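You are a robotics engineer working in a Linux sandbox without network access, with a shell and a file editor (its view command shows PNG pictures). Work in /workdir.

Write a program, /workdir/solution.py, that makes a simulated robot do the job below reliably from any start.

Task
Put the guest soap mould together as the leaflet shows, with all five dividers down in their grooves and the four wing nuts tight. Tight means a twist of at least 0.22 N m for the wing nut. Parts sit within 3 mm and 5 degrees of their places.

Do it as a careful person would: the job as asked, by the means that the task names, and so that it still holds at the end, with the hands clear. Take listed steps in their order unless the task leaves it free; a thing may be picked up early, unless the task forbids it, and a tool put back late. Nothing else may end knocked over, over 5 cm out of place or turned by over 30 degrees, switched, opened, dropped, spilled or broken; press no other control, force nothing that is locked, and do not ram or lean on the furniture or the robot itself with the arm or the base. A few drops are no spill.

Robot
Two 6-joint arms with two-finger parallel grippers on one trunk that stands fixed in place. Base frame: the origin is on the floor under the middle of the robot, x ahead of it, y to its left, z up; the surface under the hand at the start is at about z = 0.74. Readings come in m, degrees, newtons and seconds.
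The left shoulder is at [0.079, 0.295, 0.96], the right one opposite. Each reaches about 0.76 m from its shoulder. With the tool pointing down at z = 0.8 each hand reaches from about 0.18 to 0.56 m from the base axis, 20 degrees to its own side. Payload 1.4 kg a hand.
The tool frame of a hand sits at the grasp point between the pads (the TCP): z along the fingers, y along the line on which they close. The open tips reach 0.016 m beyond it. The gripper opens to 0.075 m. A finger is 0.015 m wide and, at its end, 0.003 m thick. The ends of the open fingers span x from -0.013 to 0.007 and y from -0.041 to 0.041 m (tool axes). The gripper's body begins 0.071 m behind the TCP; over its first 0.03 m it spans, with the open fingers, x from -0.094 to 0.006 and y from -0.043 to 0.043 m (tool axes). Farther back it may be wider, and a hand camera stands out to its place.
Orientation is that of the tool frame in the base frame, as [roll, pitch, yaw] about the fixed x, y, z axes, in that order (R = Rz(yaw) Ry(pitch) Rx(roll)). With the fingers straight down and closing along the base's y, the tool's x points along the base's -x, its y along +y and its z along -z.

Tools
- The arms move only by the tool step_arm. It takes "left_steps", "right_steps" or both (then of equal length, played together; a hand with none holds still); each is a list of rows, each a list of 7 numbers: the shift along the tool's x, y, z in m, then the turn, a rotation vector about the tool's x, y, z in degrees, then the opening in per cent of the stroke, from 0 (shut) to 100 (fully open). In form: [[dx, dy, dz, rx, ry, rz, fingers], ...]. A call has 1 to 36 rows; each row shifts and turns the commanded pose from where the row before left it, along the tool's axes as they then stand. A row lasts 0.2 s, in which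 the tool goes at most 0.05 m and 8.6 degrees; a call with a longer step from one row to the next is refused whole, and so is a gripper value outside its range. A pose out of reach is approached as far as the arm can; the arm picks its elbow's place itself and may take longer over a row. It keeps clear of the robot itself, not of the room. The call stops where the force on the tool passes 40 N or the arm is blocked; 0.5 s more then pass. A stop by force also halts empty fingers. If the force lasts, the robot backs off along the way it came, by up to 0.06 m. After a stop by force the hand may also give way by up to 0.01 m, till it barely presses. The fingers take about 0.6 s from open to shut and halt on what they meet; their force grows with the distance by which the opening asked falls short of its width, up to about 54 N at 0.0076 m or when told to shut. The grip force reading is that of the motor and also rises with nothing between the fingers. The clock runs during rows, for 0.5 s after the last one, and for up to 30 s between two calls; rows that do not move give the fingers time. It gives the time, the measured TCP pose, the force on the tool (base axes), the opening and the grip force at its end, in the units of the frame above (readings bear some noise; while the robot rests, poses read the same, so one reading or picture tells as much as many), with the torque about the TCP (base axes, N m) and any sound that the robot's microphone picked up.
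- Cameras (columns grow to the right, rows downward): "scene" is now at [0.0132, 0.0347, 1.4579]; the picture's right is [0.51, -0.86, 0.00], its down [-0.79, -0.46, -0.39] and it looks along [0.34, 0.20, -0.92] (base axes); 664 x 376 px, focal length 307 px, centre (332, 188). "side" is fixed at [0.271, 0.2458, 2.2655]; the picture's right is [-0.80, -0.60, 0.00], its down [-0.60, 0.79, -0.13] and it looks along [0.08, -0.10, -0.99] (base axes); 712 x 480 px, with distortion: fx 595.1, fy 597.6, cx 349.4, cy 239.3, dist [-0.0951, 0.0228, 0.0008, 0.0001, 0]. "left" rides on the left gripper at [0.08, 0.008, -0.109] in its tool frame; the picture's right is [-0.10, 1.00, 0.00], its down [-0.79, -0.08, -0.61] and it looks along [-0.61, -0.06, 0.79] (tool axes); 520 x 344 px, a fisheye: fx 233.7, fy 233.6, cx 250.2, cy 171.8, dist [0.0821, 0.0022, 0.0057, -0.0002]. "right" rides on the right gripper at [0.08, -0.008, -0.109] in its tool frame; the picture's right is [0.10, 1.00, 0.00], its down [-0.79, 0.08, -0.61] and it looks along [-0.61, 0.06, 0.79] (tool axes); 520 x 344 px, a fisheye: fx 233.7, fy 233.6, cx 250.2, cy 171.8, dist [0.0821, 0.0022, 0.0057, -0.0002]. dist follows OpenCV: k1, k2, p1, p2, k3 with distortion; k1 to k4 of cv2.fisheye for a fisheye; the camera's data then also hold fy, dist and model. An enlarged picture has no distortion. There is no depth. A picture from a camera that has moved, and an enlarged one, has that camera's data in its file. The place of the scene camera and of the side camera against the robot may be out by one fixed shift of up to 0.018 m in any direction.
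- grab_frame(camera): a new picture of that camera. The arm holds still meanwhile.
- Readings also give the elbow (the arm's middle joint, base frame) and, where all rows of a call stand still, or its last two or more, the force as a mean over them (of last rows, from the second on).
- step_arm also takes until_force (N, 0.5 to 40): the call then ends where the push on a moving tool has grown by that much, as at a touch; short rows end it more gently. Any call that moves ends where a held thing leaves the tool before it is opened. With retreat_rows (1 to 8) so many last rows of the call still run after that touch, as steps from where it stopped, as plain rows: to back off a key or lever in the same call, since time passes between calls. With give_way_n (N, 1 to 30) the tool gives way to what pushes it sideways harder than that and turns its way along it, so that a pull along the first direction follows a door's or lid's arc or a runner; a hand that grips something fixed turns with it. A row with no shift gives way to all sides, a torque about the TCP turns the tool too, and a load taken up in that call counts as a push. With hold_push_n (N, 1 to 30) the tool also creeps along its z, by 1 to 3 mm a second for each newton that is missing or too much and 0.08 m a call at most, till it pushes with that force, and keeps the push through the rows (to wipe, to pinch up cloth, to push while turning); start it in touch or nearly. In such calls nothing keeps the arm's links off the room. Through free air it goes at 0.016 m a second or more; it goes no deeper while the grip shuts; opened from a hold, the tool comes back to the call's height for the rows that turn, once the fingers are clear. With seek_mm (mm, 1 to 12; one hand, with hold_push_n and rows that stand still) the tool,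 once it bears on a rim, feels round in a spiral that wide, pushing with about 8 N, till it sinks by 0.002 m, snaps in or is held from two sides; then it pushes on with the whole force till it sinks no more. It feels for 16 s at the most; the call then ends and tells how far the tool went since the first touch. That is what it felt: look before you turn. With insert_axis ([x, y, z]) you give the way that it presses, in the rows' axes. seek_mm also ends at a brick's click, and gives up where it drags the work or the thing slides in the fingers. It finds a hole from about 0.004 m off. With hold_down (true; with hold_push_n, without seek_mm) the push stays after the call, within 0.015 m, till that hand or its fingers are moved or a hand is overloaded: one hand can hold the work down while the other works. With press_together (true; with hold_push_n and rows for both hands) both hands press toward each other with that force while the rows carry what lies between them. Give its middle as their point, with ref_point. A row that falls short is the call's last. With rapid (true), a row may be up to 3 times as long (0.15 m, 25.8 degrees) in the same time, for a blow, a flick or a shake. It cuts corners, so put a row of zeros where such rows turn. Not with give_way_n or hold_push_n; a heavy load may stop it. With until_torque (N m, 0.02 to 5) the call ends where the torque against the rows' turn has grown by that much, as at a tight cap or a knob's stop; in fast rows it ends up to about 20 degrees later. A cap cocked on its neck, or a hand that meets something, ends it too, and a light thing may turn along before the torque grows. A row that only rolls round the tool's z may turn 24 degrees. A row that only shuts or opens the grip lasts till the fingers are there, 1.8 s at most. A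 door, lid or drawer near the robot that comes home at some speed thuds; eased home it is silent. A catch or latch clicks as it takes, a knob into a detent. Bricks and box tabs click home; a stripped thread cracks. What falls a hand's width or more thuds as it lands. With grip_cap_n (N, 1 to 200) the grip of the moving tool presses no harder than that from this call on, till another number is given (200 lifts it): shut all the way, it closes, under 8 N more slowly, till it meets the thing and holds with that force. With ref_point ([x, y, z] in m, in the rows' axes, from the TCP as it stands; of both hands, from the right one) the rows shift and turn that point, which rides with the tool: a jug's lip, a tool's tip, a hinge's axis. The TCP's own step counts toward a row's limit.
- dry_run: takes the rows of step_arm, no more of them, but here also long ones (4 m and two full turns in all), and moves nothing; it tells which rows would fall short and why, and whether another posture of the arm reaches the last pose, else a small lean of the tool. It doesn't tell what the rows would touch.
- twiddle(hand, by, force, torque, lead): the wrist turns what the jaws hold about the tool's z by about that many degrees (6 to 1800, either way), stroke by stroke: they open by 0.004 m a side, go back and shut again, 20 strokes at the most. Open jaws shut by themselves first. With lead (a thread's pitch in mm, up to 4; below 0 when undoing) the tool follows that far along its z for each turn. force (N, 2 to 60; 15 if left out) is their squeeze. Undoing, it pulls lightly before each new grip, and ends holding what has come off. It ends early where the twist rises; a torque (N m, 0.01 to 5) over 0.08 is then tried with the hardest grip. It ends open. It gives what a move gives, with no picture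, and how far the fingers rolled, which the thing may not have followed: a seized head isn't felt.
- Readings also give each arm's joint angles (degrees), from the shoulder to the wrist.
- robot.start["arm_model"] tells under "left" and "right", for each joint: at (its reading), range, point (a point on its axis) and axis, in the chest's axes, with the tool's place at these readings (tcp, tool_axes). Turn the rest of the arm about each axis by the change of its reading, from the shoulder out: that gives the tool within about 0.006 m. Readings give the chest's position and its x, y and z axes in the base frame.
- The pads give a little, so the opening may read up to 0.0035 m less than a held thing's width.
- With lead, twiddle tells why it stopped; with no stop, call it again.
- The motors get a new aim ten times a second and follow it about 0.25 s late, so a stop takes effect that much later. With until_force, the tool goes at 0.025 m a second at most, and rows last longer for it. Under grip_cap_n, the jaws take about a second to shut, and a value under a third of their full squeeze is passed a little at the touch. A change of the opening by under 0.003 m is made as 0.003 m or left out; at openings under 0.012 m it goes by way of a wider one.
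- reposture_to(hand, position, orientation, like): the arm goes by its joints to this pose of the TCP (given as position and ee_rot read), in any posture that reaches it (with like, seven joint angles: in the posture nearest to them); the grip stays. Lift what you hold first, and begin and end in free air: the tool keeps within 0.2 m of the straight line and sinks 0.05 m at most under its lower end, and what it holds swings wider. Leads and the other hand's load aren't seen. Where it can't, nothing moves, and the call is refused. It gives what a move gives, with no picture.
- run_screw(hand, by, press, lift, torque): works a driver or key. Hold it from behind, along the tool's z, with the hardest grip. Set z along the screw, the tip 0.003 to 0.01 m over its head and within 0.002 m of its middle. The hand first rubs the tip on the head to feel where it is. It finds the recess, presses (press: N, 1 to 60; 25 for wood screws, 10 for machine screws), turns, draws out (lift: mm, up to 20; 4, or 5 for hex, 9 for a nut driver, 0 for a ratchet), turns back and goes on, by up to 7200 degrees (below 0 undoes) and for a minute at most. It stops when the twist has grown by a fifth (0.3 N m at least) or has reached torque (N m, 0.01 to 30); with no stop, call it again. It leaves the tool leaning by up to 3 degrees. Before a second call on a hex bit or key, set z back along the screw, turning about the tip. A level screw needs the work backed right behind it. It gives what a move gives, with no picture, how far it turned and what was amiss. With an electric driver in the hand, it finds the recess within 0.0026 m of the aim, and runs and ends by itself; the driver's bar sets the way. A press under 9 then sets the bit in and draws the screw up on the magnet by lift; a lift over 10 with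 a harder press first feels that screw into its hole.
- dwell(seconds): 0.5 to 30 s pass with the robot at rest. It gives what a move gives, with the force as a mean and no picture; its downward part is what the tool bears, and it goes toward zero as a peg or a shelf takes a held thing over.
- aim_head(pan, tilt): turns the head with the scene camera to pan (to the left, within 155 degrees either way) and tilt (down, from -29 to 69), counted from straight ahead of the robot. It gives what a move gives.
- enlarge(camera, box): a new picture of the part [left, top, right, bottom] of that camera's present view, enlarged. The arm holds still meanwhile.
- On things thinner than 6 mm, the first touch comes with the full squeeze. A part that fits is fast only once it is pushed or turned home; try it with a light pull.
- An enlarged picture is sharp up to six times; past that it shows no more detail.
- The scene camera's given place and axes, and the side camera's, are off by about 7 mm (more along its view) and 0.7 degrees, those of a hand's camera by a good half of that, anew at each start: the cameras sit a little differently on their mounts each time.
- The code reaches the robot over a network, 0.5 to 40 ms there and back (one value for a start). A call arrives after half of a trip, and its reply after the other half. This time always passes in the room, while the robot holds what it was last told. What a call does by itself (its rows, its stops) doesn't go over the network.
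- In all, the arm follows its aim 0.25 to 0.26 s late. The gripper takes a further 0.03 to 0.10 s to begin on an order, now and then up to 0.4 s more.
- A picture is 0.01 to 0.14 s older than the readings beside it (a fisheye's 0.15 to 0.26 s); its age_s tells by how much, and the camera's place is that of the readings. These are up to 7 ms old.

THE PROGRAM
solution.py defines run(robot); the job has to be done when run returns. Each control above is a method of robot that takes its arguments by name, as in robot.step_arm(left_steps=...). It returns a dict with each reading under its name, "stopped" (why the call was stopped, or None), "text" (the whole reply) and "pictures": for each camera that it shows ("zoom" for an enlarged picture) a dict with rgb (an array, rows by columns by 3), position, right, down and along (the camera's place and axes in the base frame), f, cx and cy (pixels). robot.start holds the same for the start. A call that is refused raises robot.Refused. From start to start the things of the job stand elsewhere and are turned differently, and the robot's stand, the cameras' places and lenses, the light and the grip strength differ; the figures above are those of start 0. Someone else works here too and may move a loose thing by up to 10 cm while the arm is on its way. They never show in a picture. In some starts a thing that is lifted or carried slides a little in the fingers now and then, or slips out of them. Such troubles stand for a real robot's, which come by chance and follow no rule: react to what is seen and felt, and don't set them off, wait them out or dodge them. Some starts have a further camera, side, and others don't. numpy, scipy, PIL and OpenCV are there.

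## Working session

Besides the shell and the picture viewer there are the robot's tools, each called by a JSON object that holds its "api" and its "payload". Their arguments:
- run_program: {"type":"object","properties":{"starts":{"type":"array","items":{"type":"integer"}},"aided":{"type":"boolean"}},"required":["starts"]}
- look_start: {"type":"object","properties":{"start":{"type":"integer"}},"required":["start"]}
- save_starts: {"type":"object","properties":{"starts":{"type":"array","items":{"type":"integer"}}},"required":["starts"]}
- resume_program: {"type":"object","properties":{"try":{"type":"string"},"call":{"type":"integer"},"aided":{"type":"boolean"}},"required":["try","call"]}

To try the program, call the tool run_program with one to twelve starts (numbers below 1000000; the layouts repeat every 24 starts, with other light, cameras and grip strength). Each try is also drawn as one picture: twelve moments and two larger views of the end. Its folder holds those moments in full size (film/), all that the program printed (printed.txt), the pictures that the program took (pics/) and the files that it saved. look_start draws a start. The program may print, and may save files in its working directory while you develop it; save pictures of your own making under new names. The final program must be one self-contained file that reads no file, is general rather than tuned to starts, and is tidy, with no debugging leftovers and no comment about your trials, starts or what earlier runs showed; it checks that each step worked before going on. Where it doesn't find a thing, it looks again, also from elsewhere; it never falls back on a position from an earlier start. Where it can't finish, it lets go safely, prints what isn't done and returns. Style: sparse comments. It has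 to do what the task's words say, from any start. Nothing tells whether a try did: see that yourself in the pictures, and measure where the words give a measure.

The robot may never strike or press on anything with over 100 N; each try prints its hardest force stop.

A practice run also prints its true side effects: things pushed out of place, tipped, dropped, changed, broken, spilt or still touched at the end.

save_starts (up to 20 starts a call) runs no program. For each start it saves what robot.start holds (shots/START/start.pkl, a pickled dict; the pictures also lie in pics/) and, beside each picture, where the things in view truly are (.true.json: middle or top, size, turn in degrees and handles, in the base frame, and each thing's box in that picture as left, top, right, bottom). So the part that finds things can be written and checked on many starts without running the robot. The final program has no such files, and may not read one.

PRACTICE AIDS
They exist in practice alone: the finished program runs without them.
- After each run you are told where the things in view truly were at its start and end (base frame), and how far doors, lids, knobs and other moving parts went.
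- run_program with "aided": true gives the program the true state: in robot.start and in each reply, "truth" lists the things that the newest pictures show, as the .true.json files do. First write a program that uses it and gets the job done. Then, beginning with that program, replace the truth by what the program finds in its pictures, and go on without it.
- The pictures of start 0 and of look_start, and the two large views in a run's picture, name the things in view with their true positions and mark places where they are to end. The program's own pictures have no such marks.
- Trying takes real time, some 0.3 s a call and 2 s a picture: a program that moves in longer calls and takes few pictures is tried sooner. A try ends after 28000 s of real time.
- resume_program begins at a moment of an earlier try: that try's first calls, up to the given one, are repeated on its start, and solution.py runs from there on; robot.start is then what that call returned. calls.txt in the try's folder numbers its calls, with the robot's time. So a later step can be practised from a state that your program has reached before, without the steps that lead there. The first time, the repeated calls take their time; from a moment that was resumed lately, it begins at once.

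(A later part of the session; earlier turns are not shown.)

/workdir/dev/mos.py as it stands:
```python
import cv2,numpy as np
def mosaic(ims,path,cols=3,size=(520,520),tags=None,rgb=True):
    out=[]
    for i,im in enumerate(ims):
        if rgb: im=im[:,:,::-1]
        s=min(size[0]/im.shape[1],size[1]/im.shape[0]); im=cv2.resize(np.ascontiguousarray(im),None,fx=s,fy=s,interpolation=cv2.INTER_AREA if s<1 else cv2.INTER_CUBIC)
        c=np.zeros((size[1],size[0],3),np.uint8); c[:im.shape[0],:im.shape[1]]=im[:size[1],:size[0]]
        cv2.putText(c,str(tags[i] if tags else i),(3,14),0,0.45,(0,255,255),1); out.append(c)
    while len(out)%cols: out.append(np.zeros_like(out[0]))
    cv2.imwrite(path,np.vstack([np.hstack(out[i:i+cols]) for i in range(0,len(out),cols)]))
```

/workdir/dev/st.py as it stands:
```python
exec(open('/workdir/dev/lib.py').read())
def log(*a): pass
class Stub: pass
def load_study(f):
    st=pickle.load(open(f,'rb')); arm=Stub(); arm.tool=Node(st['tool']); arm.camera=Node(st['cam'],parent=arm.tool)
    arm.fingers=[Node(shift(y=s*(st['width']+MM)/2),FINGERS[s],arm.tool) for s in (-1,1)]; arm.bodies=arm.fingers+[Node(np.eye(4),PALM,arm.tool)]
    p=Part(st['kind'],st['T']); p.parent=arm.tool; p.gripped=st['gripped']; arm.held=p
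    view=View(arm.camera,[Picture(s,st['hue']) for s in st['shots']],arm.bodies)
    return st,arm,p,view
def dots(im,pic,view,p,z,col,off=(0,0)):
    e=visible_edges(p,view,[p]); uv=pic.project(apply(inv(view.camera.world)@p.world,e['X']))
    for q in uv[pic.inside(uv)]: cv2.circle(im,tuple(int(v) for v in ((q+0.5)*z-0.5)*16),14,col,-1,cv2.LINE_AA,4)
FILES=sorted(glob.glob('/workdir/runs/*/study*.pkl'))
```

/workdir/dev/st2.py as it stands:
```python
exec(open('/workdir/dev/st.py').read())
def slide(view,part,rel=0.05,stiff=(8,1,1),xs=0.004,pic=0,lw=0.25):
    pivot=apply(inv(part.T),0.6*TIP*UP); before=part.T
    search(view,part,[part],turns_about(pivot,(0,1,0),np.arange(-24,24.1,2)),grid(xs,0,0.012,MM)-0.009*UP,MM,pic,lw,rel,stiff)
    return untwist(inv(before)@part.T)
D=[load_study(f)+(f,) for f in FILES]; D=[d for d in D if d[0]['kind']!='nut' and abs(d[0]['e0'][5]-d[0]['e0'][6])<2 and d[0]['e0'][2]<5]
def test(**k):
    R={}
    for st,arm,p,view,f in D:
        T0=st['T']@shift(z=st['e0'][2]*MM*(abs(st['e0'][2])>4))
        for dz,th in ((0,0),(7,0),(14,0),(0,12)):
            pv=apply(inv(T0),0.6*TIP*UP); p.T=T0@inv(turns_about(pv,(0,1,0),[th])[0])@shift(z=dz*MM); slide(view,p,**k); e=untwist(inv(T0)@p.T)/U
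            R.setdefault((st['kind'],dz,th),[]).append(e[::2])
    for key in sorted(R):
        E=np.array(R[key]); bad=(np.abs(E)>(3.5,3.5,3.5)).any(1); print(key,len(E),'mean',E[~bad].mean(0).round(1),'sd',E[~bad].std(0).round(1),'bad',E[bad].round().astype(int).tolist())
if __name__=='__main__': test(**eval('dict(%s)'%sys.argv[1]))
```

```bash
cd /workdir; cat src/i_mate.py src/i_nut.py src/j_job.py
```

```text
ON_STUDS = ("long", "bar")
BACK = 10.5


class Mating:
    """Steers a held part over its slot.

    A stance is, in mm: the shift toward the end away from the camera, then the sideways shift of that end and of the
    near end, then the heights of their lower corners.
    """

    def __init__(self, eyes, move):
        self.eyes, self.arm, self.part, self.kind, self.slot = eyes, move.arm, move.part, move.part.kind, move.slot
        self.base, self.length = eyes.of("base")[0], self.part.shape.size[0]
        self.way = turn(z=np.pi * round(yaw_of(inv(self.base.world @ SLOTS[self.kind][self.slot]) @ move.goal) / np.pi))
        self.far = -np.sign(apply(inv(self.part.T), self.arm.camera.T[:3, 3])[0])
        self.entry = ENTRY[self.kind] / MM

    def seat(self):
        """Where the part belongs, going by where the walls that hold its ends have come to stand."""
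        T = SLOTS[self.kind][self.slot]
        hosts = [p for p in self.eyes.of(dict(short="long", yellow="short", blue="long").get(self.kind)) if p.slot is not None]
        if len(hosts) == 2:
            ends = apply(T, np.outer((-0.5, 0.5), (self.length, 0, 0))) + WALL_H * UP
            for end in ends:
                host = min(hosts, key=lambda p: np.linalg.norm(p.T[:3, 3] - end))
                end[:] = apply(host.T @ inv(host.nominal), end)
            T = flat(*ends.mean(0)[:2], np.arctan2(*(ends[1] - ends[0])[1::-1]), T[2, 3])
        return self.base.world @ T @ self.way

    def aim(self, *stance):
        x, far_y, near_y, far_z, near_z = np.array(stance) * MM
        slant = turn(0, self.far * (near_z - far_z) / self.length, self.far * (far_y - near_y) / self.length)
        return self.seat() @ shift(self.far * x, (far_y + near_y) / 2, (far_z + near_z) / 2) @ slant @ inv(self.part.T)

    def stance(self):
        ends = apply(inv(self.seat()) @ self.part.world, np.outer((0.5, -0.5), (self.far * self.length, 0, 0))) / MM
        return np.r_[self.far * ends[:, 0].mean(), ends[:, 1], ends[:, 2]]

    def steer(self, *legs):
        """Each leg is a stance and the number of rows to get there."""
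        stances = [self.stance()]
        for *stance, rows in legs:
            stances += list(np.linspace(stances[-1], stance, rows + 1)[1:])
        return self.arm.run(self.arm.track([self.aim(*stance) for stance in stances[1:]]))

    def over(self, height):
        return self.aim(0, 0, 0, height, height)

    def hover(self):
        if self.kind in ON_STUDS:
            return self.over(self.entry + 12)
        return self.aim(-BACK, 0, 0, self.entry + 9, self.entry + 21)

    def onto_studs(self):
        above, below = self.over(self.entry + 4), self.entry - 9
        self.arm.glide(above, 0.003)
        self.arm.settle(above, sigmas(1, 1, 2.5, 0.8, 0.5, 0.4), 4)
        log("  above", self.stance())
        self.steer((0, 0, 0, below, below, 5))
        for size in (2.2, 3):
            log("  pressed", self.stance(), self.arm.force)
            if self.stance()[3:].max() < self.entry - 4.5:
                return True
            self.arm.shake(self.over(below), size)
        return self.stance()[3:].max() < self.entry - 4.5

    def into_grooves(self, attempt):
        """The far end dips into the mould and feels along the wall for its groove; then the near end comes down."""
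        top, push, wide = WALL_H / MM, 3.5, 4.5 + 0.7 * attempt
        low, high = top - 11 - 1.5 * attempt, top + 7
        sweep = ((0.55 * wide, 2), (-wide, 6), (wide, 7), (0, 3))
        follow = -1 if self.kind == "blue" else 1
        self.steer((-BACK - attempt, 0, 0, low, high, 6))
        log("  dipped", self.stance(), self.arm.force)
        self.steer((push, 0, 0, low, high, 5), *[(push, y, follow * y, low, high, rows) for y, rows in sweep], (push, 0, 0, top - 10, top - 10, 7))
        log("  lowered", self.stance(), self.arm.force)
        if self.stance()[4] > top - 6.5:
            self.steer(*[(push, 0, y, top - 10, top - 10, rows) for y, rows in sweep], (1.5, 0, 0, top - 12, top - 12, 2))
            log("  swept", self.stance(), self.arm.force)
        return self.stance()[3:].max() < top - 5

    def enter(self, attempt):
        return (self.onto_studs() if self.kind in ON_STUDS else self.into_grooves(attempt)) and self.press_home()

    def press_home(self):
        """Goes down in stages, so that a jam is felt before it is forced, and shakes the part where it sticks."""
        height, stage, jams = self.stance()[3:].mean(), 11, 0
        while jams < 3:
            goal = height - stage if height > stage + 2 else -3.5
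            self.steer((0, 0, 0, goal, goal, 1 + int((height - goal) / 5)))
            if goal < 0 or self.stance()[3:].mean() > goal + 4.5:
                self.arm.shake(self.over(goal - 2 * jams * (goal < 0)), 2.1 + 0.3 * jams)
            height = self.stance()[3:].mean()
            log("  down", self.stance(), self.arm.force)
            if self.stance()[3:].max() < 2 and goal < -2.5 or abs(self.stance()[0]) > 6.5:
                break
            jams, stage = (jams + 1, 11) if height > goal + 4.5 else (jams, 16)
        self.arm.run([self.arm.q] * 2)
        return height < 7

    def withdraw(self):
        *place, far, near = self.stance()
        lift = max(self.entry + 6 - min(far, near), 0)
        self.steer((*np.clip(place, -2, 2), far + lift, near + lift, 1 + int(lift / 6)))
        self.arm.glide(self.hover(), 0.005)

    def near_end(self):
        return [apply(self.part.world, (-self.far * min(self.length / 2 - 0.01, 0.08), 0, 0))]


class Threading:
    """Starts a held nut on its stud and runs it down. Heights are in mm over the stud's tip, angles in degrees clockwise."""

    TIGHT, OPEN = 0.42, 0.054

    def __init__(self, eyes, move):
        self.eyes, self.arm, self.nut, self.base = eyes, move.arm, move.part, eyes.of("base")[0]
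        self.stud, self.yaw = STUDS[move.slot], yaw_of(move.goal)
        self.grip = inv(GRASPS["nut"].poses[move.grasp]) @ shift(z=-1.5 * MM)
        self.height = -4.5 if move.arm.held else self.place()[2]

    def aim(self, z, angle=0.0, aside=(0, 0), grip=None):
        tip = apply(self.base.world, self.stud) + np.r_[aside, z] * MM
        return flat(*tip[:2], self.yaw - angle * DEG, tip[2]) @ inv(self.nut.T if grip is None else grip)

    def place(self):
        return (self.nut.world[:3, 3] - apply(self.base.world, self.stud)) / MM

    def angle(self):
        return wrap(self.yaw - yaw_of(self.nut.world) - np.pi / 2) / DEG + 90

    def say(self, tag):
        log("  ", tag, self.place(), "%.1f" % self.angle(), self.arm.force, self.arm.torque, self.arm.width)

    def sweep(self, z, start, end, step, grip=None):
        return self.arm.track([self.aim(z, a, grip=grip) for a in np.linspace(start, end, 2 + int(abs(end - start) / step))[1:]])

    def start(self, attempt):
        """Feels for the stud's tip, makes half a turn, and tells by a light pull whether the thread has taken."""
        arm, press = self.arm, -7 - attempt % 3
        arm.glide(self.aim(4), 0.003)
        arm.settle(self.aim(4), sigmas(0.8, 0.8, 2, 1, 1, 1), 4)
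        self.say("above")
        radii = np.r_[np.linspace(0.5, 2.5 + 0.6 * attempt, 18 + 4 * attempt), np.linspace(2, 0, 4)]
        spiral = [self.aim(press, 0, r * np.array([np.cos(0.8 * k), np.sin(0.8 * k)])) for k, r in enumerate(radii)]
        arm.run(arm.track(line(arm.tool.T, self.aim(press), 0.002) + spiral))
        self.say("spiral")
        arm.run(self.sweep(press - 2, 0, 180, 7.8))
        self.say("turned")
        before = self.place()[2]
        arm.run(arm.track([self.aim(before + z, 180) for z in (3, 7, 7)]))
        self.say("pulled")
        taken = self.place()[2] < before + 4.5
        if taken:
            arm.run(arm.track([self.aim(self.height, 180)] * 2))
        else:
            arm.run(self.sweep(0, 180, 0, 7.8))
            arm.glide(self.aim(12), 0.004)
        return taken

    def seat(self, yaw):
        """Notes where the nut sits on its stud, turned so that the next stroke has most of its range ahead."""
        self.nut.parent, self.nut.T = self.base, flat(*self.stud[:2], yaw - yaw_of(self.base.world), STUD_TOP + self.height * MM)
        if not -20 < self.angle() <= 160:
            self.nut.T = self.nut.T @ turn(z=np.pi)
        self.nut.nominal = self.nut.T

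    def around(self, above=0.0):
        return self.aim(self.height + above, self.angle(), grip=self.grip)

    def release(self):
        self.height = max(self.height - 0.5, -ENTRY["nut"] / MM)
        self.arm.held, self.arm.opening = None, self.OPEN
        self.seat(yaw_of(self.nut.world))

    def inspect(self):
        """Finds how high the nut sits and how it is turned."""
        view = self.eyes.view(self.arm, [self.nut.middle])
        self.eyes.fit(self.arm, view)
        shifts = grid(MM, MM, 7 * MM) + (-6 - self.height) * MM * UP
        score = search(view, self.nut, self.eyes.parts, turns_about((0, 0, 0), UP, range(-90, 90, 5)), shifts, reluctance=0.02)
        fit = self.eyes.fit(self.arm, view, {self.nut: sigmas(0.3, 0.3, 1, 0.5, 0.5, 3)}, (1, 0.5))
        log("  placed nut", self.place(), untwist(inv(self.nut.nominal) @ self.nut.T) / U, "%.2f %.2f/%d" % (score, *fit.support(self.nut)))
        self.height = float(np.clip(self.place()[2], -ENTRY["nut"] / MM, -4.5))
        self.seat(yaw_of(self.nut.world))

    def swing_back(self, look):
        arm, end = self.arm, self.angle()
        self.release()
        arm.run([arm.chain.angles(arm.aim)] + self.sweep(self.height, end, self.angle(), 23, self.grip), rapid=True)
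        arm.trim(self.around(), 0.3)
        if look:
            self.eyes.fit(arm, self.eyes.view(arm))
        e = arm.error(self.around())
        arm.settle(self.around(), sigmas(2.5, 2.5, 2, 2.5, 2.5, 4), 2)
        log("   back", e / U)

    def stroke(self):
        """Grips the hub and turns it on by half a turn, slowly once the bar is near; tells whether it came tight."""
        arm, nut, z = self.arm, self.nut, self.height - 0.5
        nut.attach(arm.tool)
        nut.T[1, 3] = 0
        arm.held, arm.grasped, arm.opening = nut, 0.018, 0
        free = z > -9.8
        path = [arm.chain.angles(arm.aim)] + self.sweep(z, self.angle(), 180, 23 if free else 7.8)
        stopped = arm.run(path, until_torque=0.33, rapid=free)
        self.say("stroke")
        while stopped:
            start = self.angle()
            for extra in range(4, 25, 4):
                arm.run(arm.track([self.aim(z, start + extra)] * 3))
                self.say("  extra %d" % extra)
                if arm.torque[2] > self.TIGHT:
                    arm.run([arm.q] * 2)
                    return True
            stopped = self.angle() < 170 and arm.run(self.sweep(z, self.angle(), 180, 7.8), until_torque=0.33)
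        return False


# ---------------------------------------------------------------- the job

class Job(Hands):
    PATIENCE = 16

    def __init__(self, robot):
        super().__init__(robot)
        self.move = self.place = None
        self.pulls_left = 0

    def loose(self, kind=None):
        return [p for p in self.parts if p.kind in SLOTS and p.slot is None and kind in (None, p.kind)]

    def free(self, kind):
        return [i for i in range(len(SLOTS[kind])) if i not in [p.slot for p in self.eyes.of(kind)]]

    def undone(self):
        counts = {kind: len(slots) - sum(p.done for p in self.eyes.of(kind)) for kind, slots in SLOTS.items()}
        return {kind: n for kind, n in counts.items() if n}

    def take_stock(self):
        """Gets the arms out of the picture and looks over the table, from more sides while anything is missing."""
        arm = self.working
        if arm:
            if arm.held and arm.held.slot is not None:
                self.thread.release()
            if not arm.held:
                arm.jaws(min(max(arm.opening, arm.width + 0.014), STROKE))
            arm.glide(shift(z=0.03) @ arm.tool.T, 0.006)
            self.park()
        for pan, tilt in ((15, 58), (-15, 55), (42, 55), (10, 45)):
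            self.survey.run(pan, tilt)
            log("STOCK", self.survey.missing(), [(p.kind, p.middle[:2].round(3).tolist()) for p in self.loose() if p.parent is None])
            if not self.survey.missing():
                return
        if not self.eyes.of("base"):
            raise Stuck("the mould base is not to be found")

    def deliver(self, move):
        move.tries += 1
        if move.tries > 2 and move.part.kind not in DIVIDERS:
            move.slot, move.goal = None, move.origin
        if move.slot is None:
            self.set_down(move)
        elif move.part.kind == "nut":
            self.screw(move)
        else:
            self.insert(move)

    def carry_out(self, move):
        log("MOVE", say(move))
        self.move = move
        self.take(move)
        if move.arm.held:
            self.deliver(move)

    def fetch_base(self):
        """Takes one step toward having the base within easy reach of both arms; tells whether one was needed."""
        planner, base = self.planner, self.base
        if self.place is None:
            self.use(self.arms[0])
            self.place, self.pulls_left = planner.choose_place(base, self.loose(), {kind: self.free(kind) for kind in SLOTS}), 12
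            log("PLACE", untwist(inv(base.T) @ self.place) / U)
        if not self.pulls_left:
            return False
        if np.linalg.norm(apply(self.place, STUDS) - apply(base.T, STUDS), axis=1).mean() < 0.012:
            self.place = base.T
        move = planner.clearing(base, self.place, self.loose())
        drag = None if move else planner.next_drag(base, self.place)
        if move:
            self.carry_out(move)
        elif drag:
            self.pulls_left -= 1
            self.drag(*drag)
        elif np.any(self.place != base.T):
            log("base", untwist(inv(self.place) @ base.T) / U)
            self.place = base.T
        else:
            self.pulls_left = 0
        return True

    def step(self):
        if self.move and self.move.arm.held:
            return self.deliver(self.move)
        self.move = None
        checkpoint(self)
        if self.fetch_base():
            return
        kind = next(iter(self.undone()))
        started = [p for p in self.eyes.of(kind) if p.slot is not None and not p.done]
        if started:
            self.move = self.planner.retightening(started[0])
            self.screw(self.move)
        elif self.loose(kind):
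            self.carry_out(self.planner.next_move(self.loose(kind), {i: self.base.world @ SLOTS[kind][i] for i in self.free(kind)}))
        else:
            raise Lost(f"a {SHAPES[kind].name} is missing")

    def work(self):
        play({arm: [parked(arm)] * 3 for arm in self.arms})
        unsure, troubles = True, 0
        for _ in range(90):
            try:
                if unsure:
                    self.take_stock()
                unsure = False
                if not self.undone():
                    break
                self.step()
            except Trouble as trouble:
                log("TROUBLE", trouble.args[0])
                unsure, troubles = True, troubles + 1
                if troubles > self.PATIENCE:
                    break
                if isinstance(trouble, Stuck):
                    self.place = None
                elif self.move:
                    self.planner.discourage(self.move)
        self.park()
```

```bash
cd /workdir; cat dev/stub.py; echo ------; cat dev/aid.py; echo ------; cat dev/lib.py; echo -----; cat dev/sub.py; echo ----; cat dev/cp.py; ls dev
```

```text
exec(open('/workdir/dev/aid.py').read())
nut_shortcut(int(START in (1,5)))
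def run(robot):
    job=Job(Counted(robot)); job.PATIENCE=4
    try: job.work()
    except Exception: log(traceback.format_exc())
    log('END',job.undone())
------
exec(open('/workdir/dev/lib.py').read())
import traceback
LOG=open('log.txt','w'); NPIC=[0]; T0=time.time(); CALLS=[0]
def log(*a): print('%4d %4d'%(time.time()-T0,CALLS[0]),*a,file=LOG,flush=True)
START=int(os.getcwd().split('start')[-1].split('_')[0]) if 'start' in os.getcwd() else 0
def snap(fit,view,tag):
    NPIC[0]+=1; mosaic([draw(fit,p) for p in view.pictures],f'fit{NPIC[0]:03d}.jpg',cols=len(view.pictures),size=(900,700) if len(view.pictures)>1 else (1040,690))
_fit=Eyes.fit
def fit_logged(self,arm,view,*a,tag='',**k):
    T=arm.tool.T.copy(); old={p:p.T.copy() for p in self.parts}; f=_fit(self,arm,view,*a,**k); snap(f,view,tag)
    log(f'  . fit{NPIC[0]}',arm.hand[0],(untwist(inv(T)@arm.tool.T)/U).round(1),' '.join('%s:%.2f/%d'%(p.kind[:2],*f.support(p)) for p in f.nodes[1:] if sum(m['rim'].sum() for m in f.matches if m['part'] is p)>15))
    if arm.held and arm.held in f.nodes: log('  .    held change',untwist(inv(old[arm.held])@arm.held.T)/U,'sd',np.sqrt(np.diag(f.doubt(arm.held)))/U,'%.2f/%d'%f.support(arm.held))
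    return f
Eyes.fit=fit_logged
KNOWN={'stopped','text','clock','position','ee_rot','force','torque','gripper_width','grip_force','joint angles','elbow','chest position','chest axes','head pan, tilt','pictures','truth','mean force'}
TRUTH=[]; BASE=[]; SHOTS=[]
def true_error(job,p):
    c=[t for t in TRUTH if KEY.get(t['name'])==p.kind]
    if not c or not BASE: return None
    b=BASE[0]; Tb=flat(*b['centre'][:2],yaw_of(job.base.world)+wrap(b['yaw']*DEG-yaw_of(job.base.world),np.pi),b['foot_top_z'][0]); M=job.base.world@inv(Tb)
    t=min(c,key=lambda t:np.linalg.norm(apply(M,t['centre'])-p.middle)); X=apply(p.world,p.shape.hull.corners)[:,2]-job.base.world[2,3]+b['foot_top_z'][0]
    return np.r_[apply(inv(p.world),apply(M,t['centre']))-UP*p.shape.size[2]/2,np.array(t['foot_top_z'])-(X.min(),X.max()),t.get('tilt',0)*MM,np.arccos(min(p.world[2,2],1))/DEG*MM]/MM
_study=Hands.study
def study(self,arm,details=()):
    p=arm.held; st=dict(kind=p.kind,T=p.T.copy(),gripped=p.gripped.copy(),cam=arm.camera.T.copy(),width=arm.width)
    f=_study(self,arm,details); after=p.T; e=true_error(self,p); p.T=st['T']; e0=true_error(self,p); p.T=after
    if e is not None:
        log('  TRUE-model',p.kind,'before',e0.round(1),'after',e.round(1)); st.update(e0=e0,e=e,after=after,shots=SHOTS[-1-len(details):],hue=self.eyes.hues[arm.hand],tool=arm.tool.T)
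        pickle.dump(st,open(f'study{NPIC[0]:03d}.pkl','wb'))
    return f
Hands.study=study
_insert=Hands.insert
def insert(self,move):
    _insert(self,move); e=true_error(self,move.part)
    if e is not None: log('  TRUE-placed',e.round(1))
Hands.insert=insert
def say(m):
    g=GRASPS[m.part.kind]; return '%s%s %s c%.1f dx%d l%d%s'%(m.part.kind,'>%d'%m.slot if m.slot is not None else ' RELAY',m.arm.hand[0],m.cost,g.along[m.grasp],g.lean[m.grasp],' tip%d/%d'%tuple(np.round(m.tip[::2]/DEG)) if m.tip is not None and m.tip.any() else '') if m.arm else 'impossible '+m.part.kind
class Counted:
    def __init__(s,r): s.r=r; s.start=r.start; s.Refused=r.Refused
    def __getattr__(s,n):
        f=getattr(s.r,n)
        def g(**k):
            CALLS[0]+=1; r=f(**k)
            if r.get('truth'): TRUTH[:]=r['truth'] if isinstance(r['truth'],list) else r['truth']['things']; BASE[:]=[t for t in TRUTH if t['name']=='mould base'] or BASE
            for k in r.get('pictures',{}): SHOTS.append(r['pictures'][k]); del SHOTS[:-4]
            extra=[(k,str(v)[:120]) for k,v in r.items() if k.replace('left_','').replace('right_','') not in KNOWN]
            if r.get('stopped') or extra: log('  !',n,r.get('stopped'),extra)
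            return r
        return g
def checkpoint(job):
    st=dict(parts=[(p.kind,p.T,p.slot,p.nominal,job.parts.index(p.parent) if p.parent in job.parts else None) for p in job.parts],
        arms=[{k:v for k,v in a.__dict__.items() if k in('chain','calibration','aim','q','slack','opening','width')}|dict(cam=a.camera.T,tool=a.tool.T) for a in job.arms],
        done=[p.done for p in job.parts],place=job.place,pulls=job.pulls_left,mount=job.survey.mount,head=job.survey.head,hues=job.eyes.hues,cam=job.survey.camera.T,clutter=job.survey.clutter,table=job.survey.table,working=job.working and job.working.hand,calibrated=[a.hand for a in job.calibrated])
    for a in st['arms']: a['chain']=a['chain'].__dict__; a['calibration']=(a['calibration'].state,a['calibration'].cov)
    import gzip; pickle.dump(st,gzip.open(f'cp{CALLS[0]}.pkl','wb',1)); log('checkpoint')
def restore(robot,path):
    import gzip; st=pickle.load(gzip.open(path,'rb')); reply=robot.start; robot.start=pickle.load(open(f'/workdir/shots/{START%24}/start.pkl','rb'))
    CALLS[0]=int(path.split('cp')[-1][:-4]); job=Job(robot)
    for k,T,slot,nom,_ in st['parts']: p=Part(k,T); p.slot=slot; p.nominal=nom; job.parts.append(p)
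    for p,r in zip(job.parts,st['parts']): p.parent=None if r[4] is None else job.parts[r[4]]
    for a,d in zip(job.arms,st['arms']):
        a.chain.__dict__.update(d.pop('chain')); a.calibration.state,a.calibration.cov=d.pop('calibration'); a.camera.T=d.pop('cam'); a.tool.T=d.pop('tool'); a.__dict__.update(d)
    for p,d in zip(job.parts,st.get('done',[p.slot is not None for p in job.parts])): p.done=d
    job.place,job.pulls_left,job.survey.mount,job.survey.head=st.get('place',job.base.T),st.get('pulls',0),st.get('mount',np.eye(4)),st.get('head')
    job.eyes.hues=st['hues']; job.survey.camera=Node(st['cam']); job.survey.clutter=st['clutter']; job.survey.table=st['table']
    job.working=([a for a in job.arms if a.hand==st['working']]+[None])[0]; job.calibrated=[a for a in job.arms if a.hand in st['calibrated']]
    return job
def nut_shortcut(full=1):
    _stroke,_screw=Threading.stroke,Hands.screw; n=[0]
    def stroke(self):
        self.count=getattr(self,'count',0)+1
        return _stroke(self) or (n[0]>=full and self.count>=1)
    def screw(self,move):
        _screw(self,move)
        if n[0]>=full: move.part.done=True
        n[0]+=move.part.done
    Threading.stroke,Hands.screw=stroke,screw
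------
import glob,pickle,json,sys,os,time
for _f in sorted(glob.glob('/workdir/src/*.py')): exec(compile(open(_f).read(),_f,'exec'))
sys.path.insert(0,'/workdir/dev')
from mos import mosaic
np.set_printoptions(precision=2,suppress=True,linewidth=200)
def truth(s):
    T={}
    for f in glob.glob(f'/workdir/shots/{s%24}/pics/*.true.json'):
        for t in json.load(open(f))['things']: T[(t['name'],tuple(t['centre']))]=t
    return [T[k] for k in sorted(T)]
KEY={'mould base':'base','long mould wall':'long','short mould wall':'short','clamp bar':'bar','long divider':'yellow','short divider':'blue','wing nut':'nut'}
def true_parts(things,S):
    out=[]
    for t in things:
        k=KEY[t['name']]
        if k in S: out.append(Node(flat(*t['centre'][:2],t['yaw']*DEG,t['foot_top_z'][0]),S[k]))
    return out
def draw(fit,picture,z=2):
    im=cv2.resize(np.clip(picture.rgb,0,255).astype(np.uint8),None,fx=z,fy=z,interpolation=cv2.INTER_CUBIC)
    for m in fit.matches:
        if m['picture'] is not picture: continue
        uv=picture.project(apply(inv(m['view'].camera.world)@m['part'].world,m['X']))
        ok=(m['worth']>0.15)&(np.abs(m['error'])<np.hypot(0.8,0.5*MM*m['scale']))
        for p,o,r in zip(uv,ok,m['rim']):
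            cv2.circle(im,tuple(int(v) for v in ((p+0.5)*z-0.5)*16),16,((0,255,0) if r else (0,255,255)) if o else ((255,0,0) if r else (255,0,255)),-1,cv2.LINE_AA,4)
    return im
PAL=np.array([(0,90,0),(120,120,120),(255,170,80),(130,40,20),(255,255,0),(0,80,255),(255,0,255),(255,255,255),(0,0,0),(0,0,0)],np.float32)
def classmap(p):
    c=p.classify(p.rgb).copy(); c[...,GREY]-=c[...,WHITE]+c[...,BLACK]; c[...,STEEL]=0
    return np.clip(c@PAL,0,255).astype(np.uint8)
def add_rack(parts,S):
    dv=[p for p in parts if 'divider' in p.shape.name]
    c=np.mean([p.T[:3,3] for p in dv],0); parts.append(Node(flat(c[0],c[1],yaw_of(dv[0].T)),S['rack'])); return parts
def group_shots(o):
    G=[]
    for tag,r,p in o:
        if p.get('model')=='fisheye': G.append([p])
        else: G[-1].append(p)
    return G
S=SHAPES
def wire(im,picture,Tc,part,z=1,col=(255,0,0),others=None):
    e=visible_edges(part,View(Node(Tc),[]),others or [part]); uv=picture.project(apply(inv(Tc)@part.world,e['X']))
    for p in uv[picture.inside(uv)]: cv2.circle(im,tuple(int(v) for v in ((p+0.5)*z-0.5)*16),16,col,-1,cv2.LINE_AA,4)
def hull(im,picture,Tc,T,solid,z=1,col=(255,255,0)):
    c=solid.corners; X=np.vstack([c[i]+(c[j]-c[i])*np.linspace(0,1,8)[:,None] for i in range(len(c)) for j in range(i)])
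    uv=picture.project(apply(inv(Tc)@T,X)); h=cv2.convexHull(np.clip((uv+0.5)*z-0.5,-9999,9999).astype(np.float32)); cv2.polylines(im,[(h*16).astype(np.int32)],True,col,1,cv2.LINE_AA,4)
def bright(picture,z=1): return cv2.resize(np.clip(255*(picture.rgb/255.)**0.65,0,255).astype(np.uint8),None,fx=z,fy=z,interpolation=cv2.INTER_CUBIC)
def read_pose(r,h): return pose(Rotation.from_euler('xyz',r[h+'_ee_rot'],degrees=True).as_matrix(),r[h+'_position'])
MOUNT={}
_st=pickle.load(open('/workdir/shots/0/start.pkl','rb'))
for _h in HANDS: MOUNT[_h]=inv(read_pose(_st,_h))@Picture(_st['pictures'][_h]).given
U=sigmas(1,1,1,1,1,1)
-----
def sub(f,a,b,n=1):
    f=f if '/' in f else [x for x in __import__('glob').glob('/workdir/src/*.py') if x.split('/')[-1].startswith(f)][0]
    s=open(f).read(); assert a in s,(f,a); assert n!=1 or s.count(a)==1,(f,a,s.count(a)); open(f,'w').write(s.replace(a,b) if n!=1 else s.replace(a,b,1))
----
import os,tempfile,sys
def from_cp(run,n):
    global START
    os.chdir(tempfile.mkdtemp()); exec(open('/workdir/dev/aid.py').read(),globals()); START=int(run.split('start')[1].split('_')[0])
    class R: start=None; Refused=Exception
    globals()['log']=lambda *a: print(*a)
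    return restore(R(),f'/workdir/runs/{run}/cp{n}.pkl')
__pycache__
aid.py
an1.py
an2.py
an3.py
an4.py
col.py
cp.py
dims.py
exp_ins.py
exp_nut.py
exp_nut2.py
fake.py
kin.py
lib.py
mos.py
st.py
st1.py
st2.py
st3.py
stub.py
sub.py
t1.py
t10.py
t11.py
t12.py
t13.py
t14.py
t2.py
t3.py
t4.py
t5.py
t6.py
t7.py
t8.py
t9.py
top.py
```

```bash
cd /workdir; cat dev/st3.py; echo ------; cat dev/t8.py; echo -----; cat dev/t7.py; ls runs | tail -20; df -h /workdir | tail -1
```

```text
exec(open('/workdir/dev/st2.py').read().split("if __name__")[0])
D=[d for d in D if d[0]['kind'] in DIVIDERS and abs(d[0]['e0'][2])<4]
REF={}
for st,arm,p,view,f in D:
    p.T=st['T']; search(view,p,[p],turns_about((0,0,0.04),(0,1,0),np.arange(-2,2.1,0.5)),grid(3*MM,0,0,0.25*MM),0.4*MM,(0,-1),0.05,0.03)
    Fit([view],[p],{p:sigmas(1.5,0.3,0.2,0.4,1.2,0.5)},reaches=(1,0.5)); REF[f]=p.T; print(st['kind'],(untwist(inv(st['T'])@p.T)/U).round(1),end='; ')
print()
def test(**k):
    R={}
    for st,arm,p,view,f in D:
        T0=REF[f]
        for dz,th in ((0,0),(4,0),(8,0),(14,0),(0,12),(0,-8)):
            pv=apply(inv(T0),0.6*TIP*UP); p.T=T0@inv(turns_about(pv,(0,1,0),[th])[0])@shift(z=dz*MM); slide(view,p,**k); e=untwist(inv(T0)@p.T)/U
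            R.setdefault(st['kind'],[]).append(np.r_[e[::2],dz,th])
    for key in sorted(R):
        E=np.array(R[key]); bad=(np.abs(E[:,:3])>(2.5,2.5,2.5)).any(1); print(k,key,len(E),'sd',E[~bad,:3].std(0).round(1),'bad',E[bad].round().astype(int).tolist())
test(lw=0.1,pic=(0,-1)); test(lw=0.25,pic=(0,-1),rel=0.08)
------
exec(open('/workdir/dev/fake.py').read())
def log(*a): out.append(' '.join(str(v) for v in a))
def checkpoint(j): pass
def say(m):
    g=GRASPS[m.part.kind]; return '%s%s %s c%.1f dx%d l%d%s'%(m.part.kind,'>%d'%m.slot if m.slot is not None else ' RELAY',m.arm.hand[0],m.cost,g.along[m.grasp],g.lean[m.grasp],' tip%d/%d'%tuple(np.round(m.tip[::2]/DEG)) if m.tip is not None and m.tip.any() else '')
class Sim(Job):
    def use(s,a): pass
    def carry_out(s,m):
        if m.cost>1.5 or m.slot is None: out.append(say(m))
        p=m.part; p.parent=None; p.T=m.goal; p.slot=m.slot
        if m.slot is not None: p.attach(s.base); p.done=True
    def drag(s,a,stud,g,pull): s.base.T=dragged(s.base.T,stud,pull)[-1]; out.append('%s%.0f'%(a.hand[0].upper(),np.linalg.norm(pull)/MM))
def setup(n):
    r=Fake(n); j=Sim(r); sv=j.survey; P,sv.clutter,sv.table=pickle.load(open(f'/workdir/data/found{n}.pkl','rb'))
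    j.parts+=[Part(k,T) for k,T in P]
    for p in j.parts:
        if p.kind in DIVIDERS: p.attach(j.eyes.of('rack')[0])
    th=[t for t in truth(n) if t['name']=='mould base'][0]; off=np.r_[j.base.middle[:2]-th['centre'][:2],0]
    for a in j.arms: a.calibration.state[17:20]=off
    return j
def picture(pl):
    h=np.clip((pl.ground().heights[0]-TABLE)/0.12,0,1)**0.5*255; return np.dstack([h,pl.survey.table*80+h*0.5,h*0])[::-1,::-1][120:460,60:600].astype(np.uint8)
out=[]
if __name__=='__main__' and len(sys.argv)>2:
  ims=[];N=list(map(int,sys.argv[2:]))
  for n in N:
    j=setup(n); out=[]; t0=time.time()
    try:
        for k in range(70):
            if not j.undone(): break
            j.step()
        else: out.append('ENDLESS')
    except Trouble as e: out.append('TROUBLE %s'%e)
    ims.append(picture(j.planner))
    print(n,'%.0fs'%(time.time()-t0),np.r_[j.base.T[:2,3],yaw_of(j.base.T)/DEG],' | '.join(o for o in out if o[:4] not in('PLAC','base')),flush=True)
  mosaic(ims,f'/workdir/pics/{sys.argv[1]}.png',cols=4,size=(430,270),tags=N)
-----
exec(open('/workdir/dev/fake.py').read())
def log(*a): pass
ims=[];hs=[];N=list(map(int,sys.argv[1:])) or range(24)
for n in N:
    r=Fake(n); eyes=Eyes(r,parked(r)); sv=Survey(eyes); t=time.time(); sv.run(); t=time.time()-t
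    E=[];miss=[]
    for th in truth(n):
        k=KEY[th['name']]; c=[p for p in eyes.of(k) if np.linalg.norm(p.middle[:2]-th['centre'][:2])<0.03]
        if not c: miss.append(k); continue
        p=min(c,key=lambda p:np.linalg.norm(p.middle[:2]-th['centre'][:2])); E.append((k,*((p.middle[:2]-th['centre'][:2])/MM),wrap(yaw_of(p.world)-th['yaw']*DEG,2*np.pi if k in WALLS else np.pi)/DEG))
    e=np.array([x[1:] for x in E]); m=np.median(e,0); d=e-m
    print(n,'%.1fs'%t,'n',len(eyes.parts),'miss',miss,'off',m,'bad',[(x[0],*np.round(v).astype(int).tolist()) for x,v in zip(E,d) if max(abs(v[:2]))>5 or abs(v[2])>(12 if x[0]=='nut' else 2.5)],'cam',(untwist(sv.camera.T@inv(sv.picture.given))/U)[3:5],'%.0f'%((sv.camera.T-sv.picture.given)[2,3]/MM),flush=True)
    ims.append(overlay(sv)); h=np.clip((sv.clutter-TABLE)/0.2,0,1)**0.5*255; hs.append(np.dstack([h,sv.table*80+h*0.5,h*0])[::-1,::-1].astype(np.uint8))
    pickle.dump(([(p.kind,p.world) for p in eyes.parts],sv.clutter,sv.table),open(f'/workdir/data/found{n}.pkl','wb'))
mosaic(ims[:6],'/workdir/pics/a.png',cols=2,size=(900,560),tags=list(N)); mosaic(hs,'/workdir/pics/b.png',cols=4,size=(375,280),tags=list(N))
023_start0
023_start1
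023_start2
023_start3
024_start0
025_start0
026_start0
027_start0
027_start2
027_start4
027_start8
028_start1
028_start10
028_start19
028_start5
029_start0
029_start1
029_start19
029_start5
030_start19
/dev/vda        252G  3.1G   79G   4% /
```

View /workdir/start0/pics/000_scene.png

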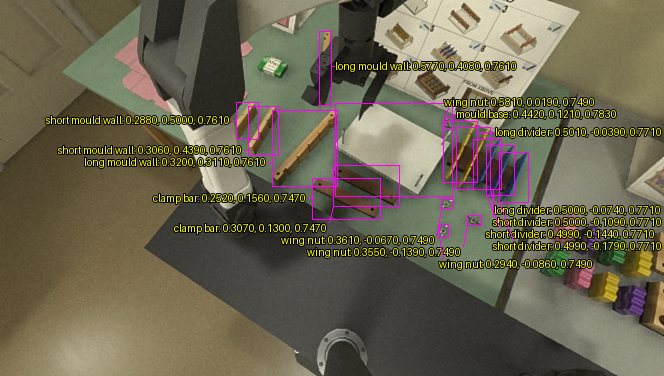

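```bash
cd /workdir; cat dev/st2.py; echo; cat dev/fake.py; grep -n "TRUE\|SLID\|MOVE\|TROUBLE" runs/029_start19/log.txt | head -60
```

```text
exec(open('/workdir/dev/st.py').read())
def slide(view,part,rel=0.05,stiff=(8,1,1),xs=0.004,pic=0,lw=0.25):
    pivot=apply(inv(part.T),0.6*TIP*UP); before=part.T
    search(view,part,[part],turns_about(pivot,(0,1,0),np.arange(-24,24.1,2)),grid(xs,0,0.012,MM)-0.009*UP,MM,pic,lw,rel,stiff)
    return untwist(inv(before)@part.T)
D=[load_study(f)+(f,) for f in FILES]; D=[d for d in D if d[0]['kind']!='nut' and abs(d[0]['e0'][5]-d[0]['e0'][6])<2 and d[0]['e0'][2]<5]
def test(**k):
    R={}
    for st,arm,p,view,f in D:
        T0=st['T']@shift(z=st['e0'][2]*MM*(abs(st['e0'][2])>4))
        for dz,th in ((0,0),(7,0),(14,0),(0,12)):
            pv=apply(inv(T0),0.6*TIP*UP); p.T=T0@inv(turns_about(pv,(0,1,0),[th])[0])@shift(z=dz*MM); slide(view,p,**k); e=untwist(inv(T0)@p.T)/U
            R.setdefault((st['kind'],dz,th),[]).append(e[::2])
    for key in sorted(R):
        E=np.array(R[key]); bad=(np.abs(E)>(3.5,3.5,3.5)).any(1); print(key,len(E),'mean',E[~bad].mean(0).round(1),'sd',E[~bad].std(0).round(1),'bad',E[bad].round().astype(int).tolist())
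if __name__=='__main__': test(**eval('dict(%s)'%sys.argv[1]))

exec(open('/workdir/dev/lib.py').read())
class Fake:
    def __init__(s,n):
        s.d=pickle.load(open(f'/workdir/data/survey{n}.pkl','rb')); s.start=pickle.load(open(f'/workdir/shots/{n}/start.pkl','rb')); s.k=0
    def aim_head(s,**k): pass
    def grab_frame(s,camera): s.k=0; return dict(pictures=dict(scene=s.d['full']))
    def enlarge(s,camera,box): s.k+=1; return dict(pictures=dict(zoom=s.d['tiles'][s.k-1]))
def parked(robot):
    arms=[Arm(robot,h) for h in HANDS]
    for a,k in zip(arms,(1,-1)): a.q=np.array([75*k,0,83,97,0,0])*DEG; a.tool.T=a.aim=a.chain.pose(a.q)
    return arms
def overlay(sv):
    im=bright(sv.picture)
    for p in sv.parts: wire(im,sv.picture,sv.camera.T,p,others=sv.parts)
    uv=sv.pixels(np.array([p.middle for p in sv.parts])); lo=np.maximum(uv.min(0)-130,0).astype(int); hi=(uv.max(0)+130).astype(int)
    return im[lo[1]:hi[1],lo[0]:hi[0]]
def load_shot(f):
    d=json.load(open(f[:-4]+'.json')); d['rgb']=cv2.imread(f)[...,::-1].copy(); return d
class Replay(Fake):
    def __init__(s,run,k=0):
        n=int(run.split('start')[1].split('_')[0]); s.start=pickle.load(open(f'/workdir/shots/{n%24}/start.pkl','rb')); s.k=0
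        F=sorted(glob.glob(f'/workdir/runs/{run}/pics/*_scene.png'))[1:]; i=int(os.path.basename(F[k]).split('_')[0])
        s.d=dict(full=load_shot(F[k]),tiles=[load_shot(f'/workdir/runs/{run}/pics/{i+1+t:03d}_zoom.png') for t in range(9)])
7: 127   21 MOVE bar RELAY l c3.7 dx10 l-10
18: 178   32   TRUE-model bar before [ 3.1  3.2 -1.1 -0.8 -1.3  1.   0.8] after [ 3.2  3.2 -0.6 -0.6 -0.5  1.   0.7]
22: 195   37 MOVE nut RELAY l c4.2 dx12 l0
35: 236   51   TRUE-model nut before [-3.  -4.4 -2.4 -2.4 -2.5  1.   0.2] after [-2.5 -4.4 -2.5 -2.5 -2.6  1.   0.3]
47: 287   69 MOVE long RELAY l c3.7 dx55 l-10
58: 314   79   TRUE-model long before [ 1.1 -0.2  0.3  0.6  0.8  0.   0.2] after [ 1.2 -0.3  0.5  0.8  1.3  0.   0.2]
70: 367   96 MOVE bar RELAY l c3.5 dx10 l15
81: 396  106   TRUE-model bar before [ 0.4 -8.1  0.8  1.5  1.4  1.   0.7] after [ 0.2 -8.2  0.6  0.5  2.1  1.   0.3]
85: 410  111 MOVE nut RELAY l c3.1 dx0 l-12
98: 456  126   TRUE-model nut before [-5.   3.3  1.1  0.8  0.7  1.   0.4] after [-4.   3.2  0.1 -0.3 -0.4  1.   0.4]
130: 619  179 TROUBLE the fingers missed the stud
155: 788  236 TROUBLE the fingers missed the stud
172: 906  277 TROUBLE the fingers missed the stud
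189:1013  324 MOVE long>1 l c0.2 dx18 l-10
191:1032  325 TROUBLE stopped in row 9 (left hand): the arm was blocked (arm near the robot's body); the commanded pose is now the measured one
196:1062  339 MOVE long>0 l c0.4 dx0 l0
207:1107  351   TRUE-model long before [-0.1  0.5  1.8  1.1  2.3  0.   0.4] after [0.3 0.4 0.9 0.9 0.8 0.  0.5]
219:1139  364   TRUE-placed [-0.1 -0.2  1.   1.5  0.2  0.   0.4]
221:1140  364 MOVE long>1 l c0.5 dx0 l0
232:1190  377   TRUE-model long before [ 0.5 -0.1  1.4  0.6  1.4  1.   0.2] after [ 0.4 -0.1  0.9  0.2  0.6  1.   0.2]
243:1228  389   TRUE-placed [-0.6 -0.5  2.9  5.2  0.9  0.   1. ]
245:1228  389 MOVE short>0 l c0.0 dx12 l-10
253:1264  401   SLID [-7.48  0.   -3.99  0.   -7.5   0.  ]
257:1264  401   TRUE-model short before [ -1.4  -0.  -16.4 -15.4 -17.2   5.    5.1] after [  7.1  -0.4 -12.9 -14.4 -11.    5.    2.8]
262:1308  409   SLID [ 7.56  0.    2.24  0.   -4.5  -0.  ]
266:1308  409   TRUE-model short before [  4.9  -0.6 -13.2 -26.1  -1.3  16.    4.8] after [ -1.7  -0.6 -15.7 -32.7   1.1  16.    1. ]
271:1354  417   SLID [-6. -0.  4.  0.  0.  0.]
275:1355  417   TRUE-model short before [ -2.5  -0.9 -15.7 -34.7   3.5  23.    5.1] after [  2.4  -0.9 -19.6 -39.4  -0.3  23.    4.7]
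280:1391  425   SLID [ 6.  0. -4.  0.  0.  0.]
284:1392  425   TRUE-model short before [  2.3  -0.5 -18.5 -37.5  -1.1  22.    4.6] after [ -3.9  -0.5 -14.8 -32.5   2.4  22.    5.2]
289:1417  430 TROUBLE the short wall does not go in
```

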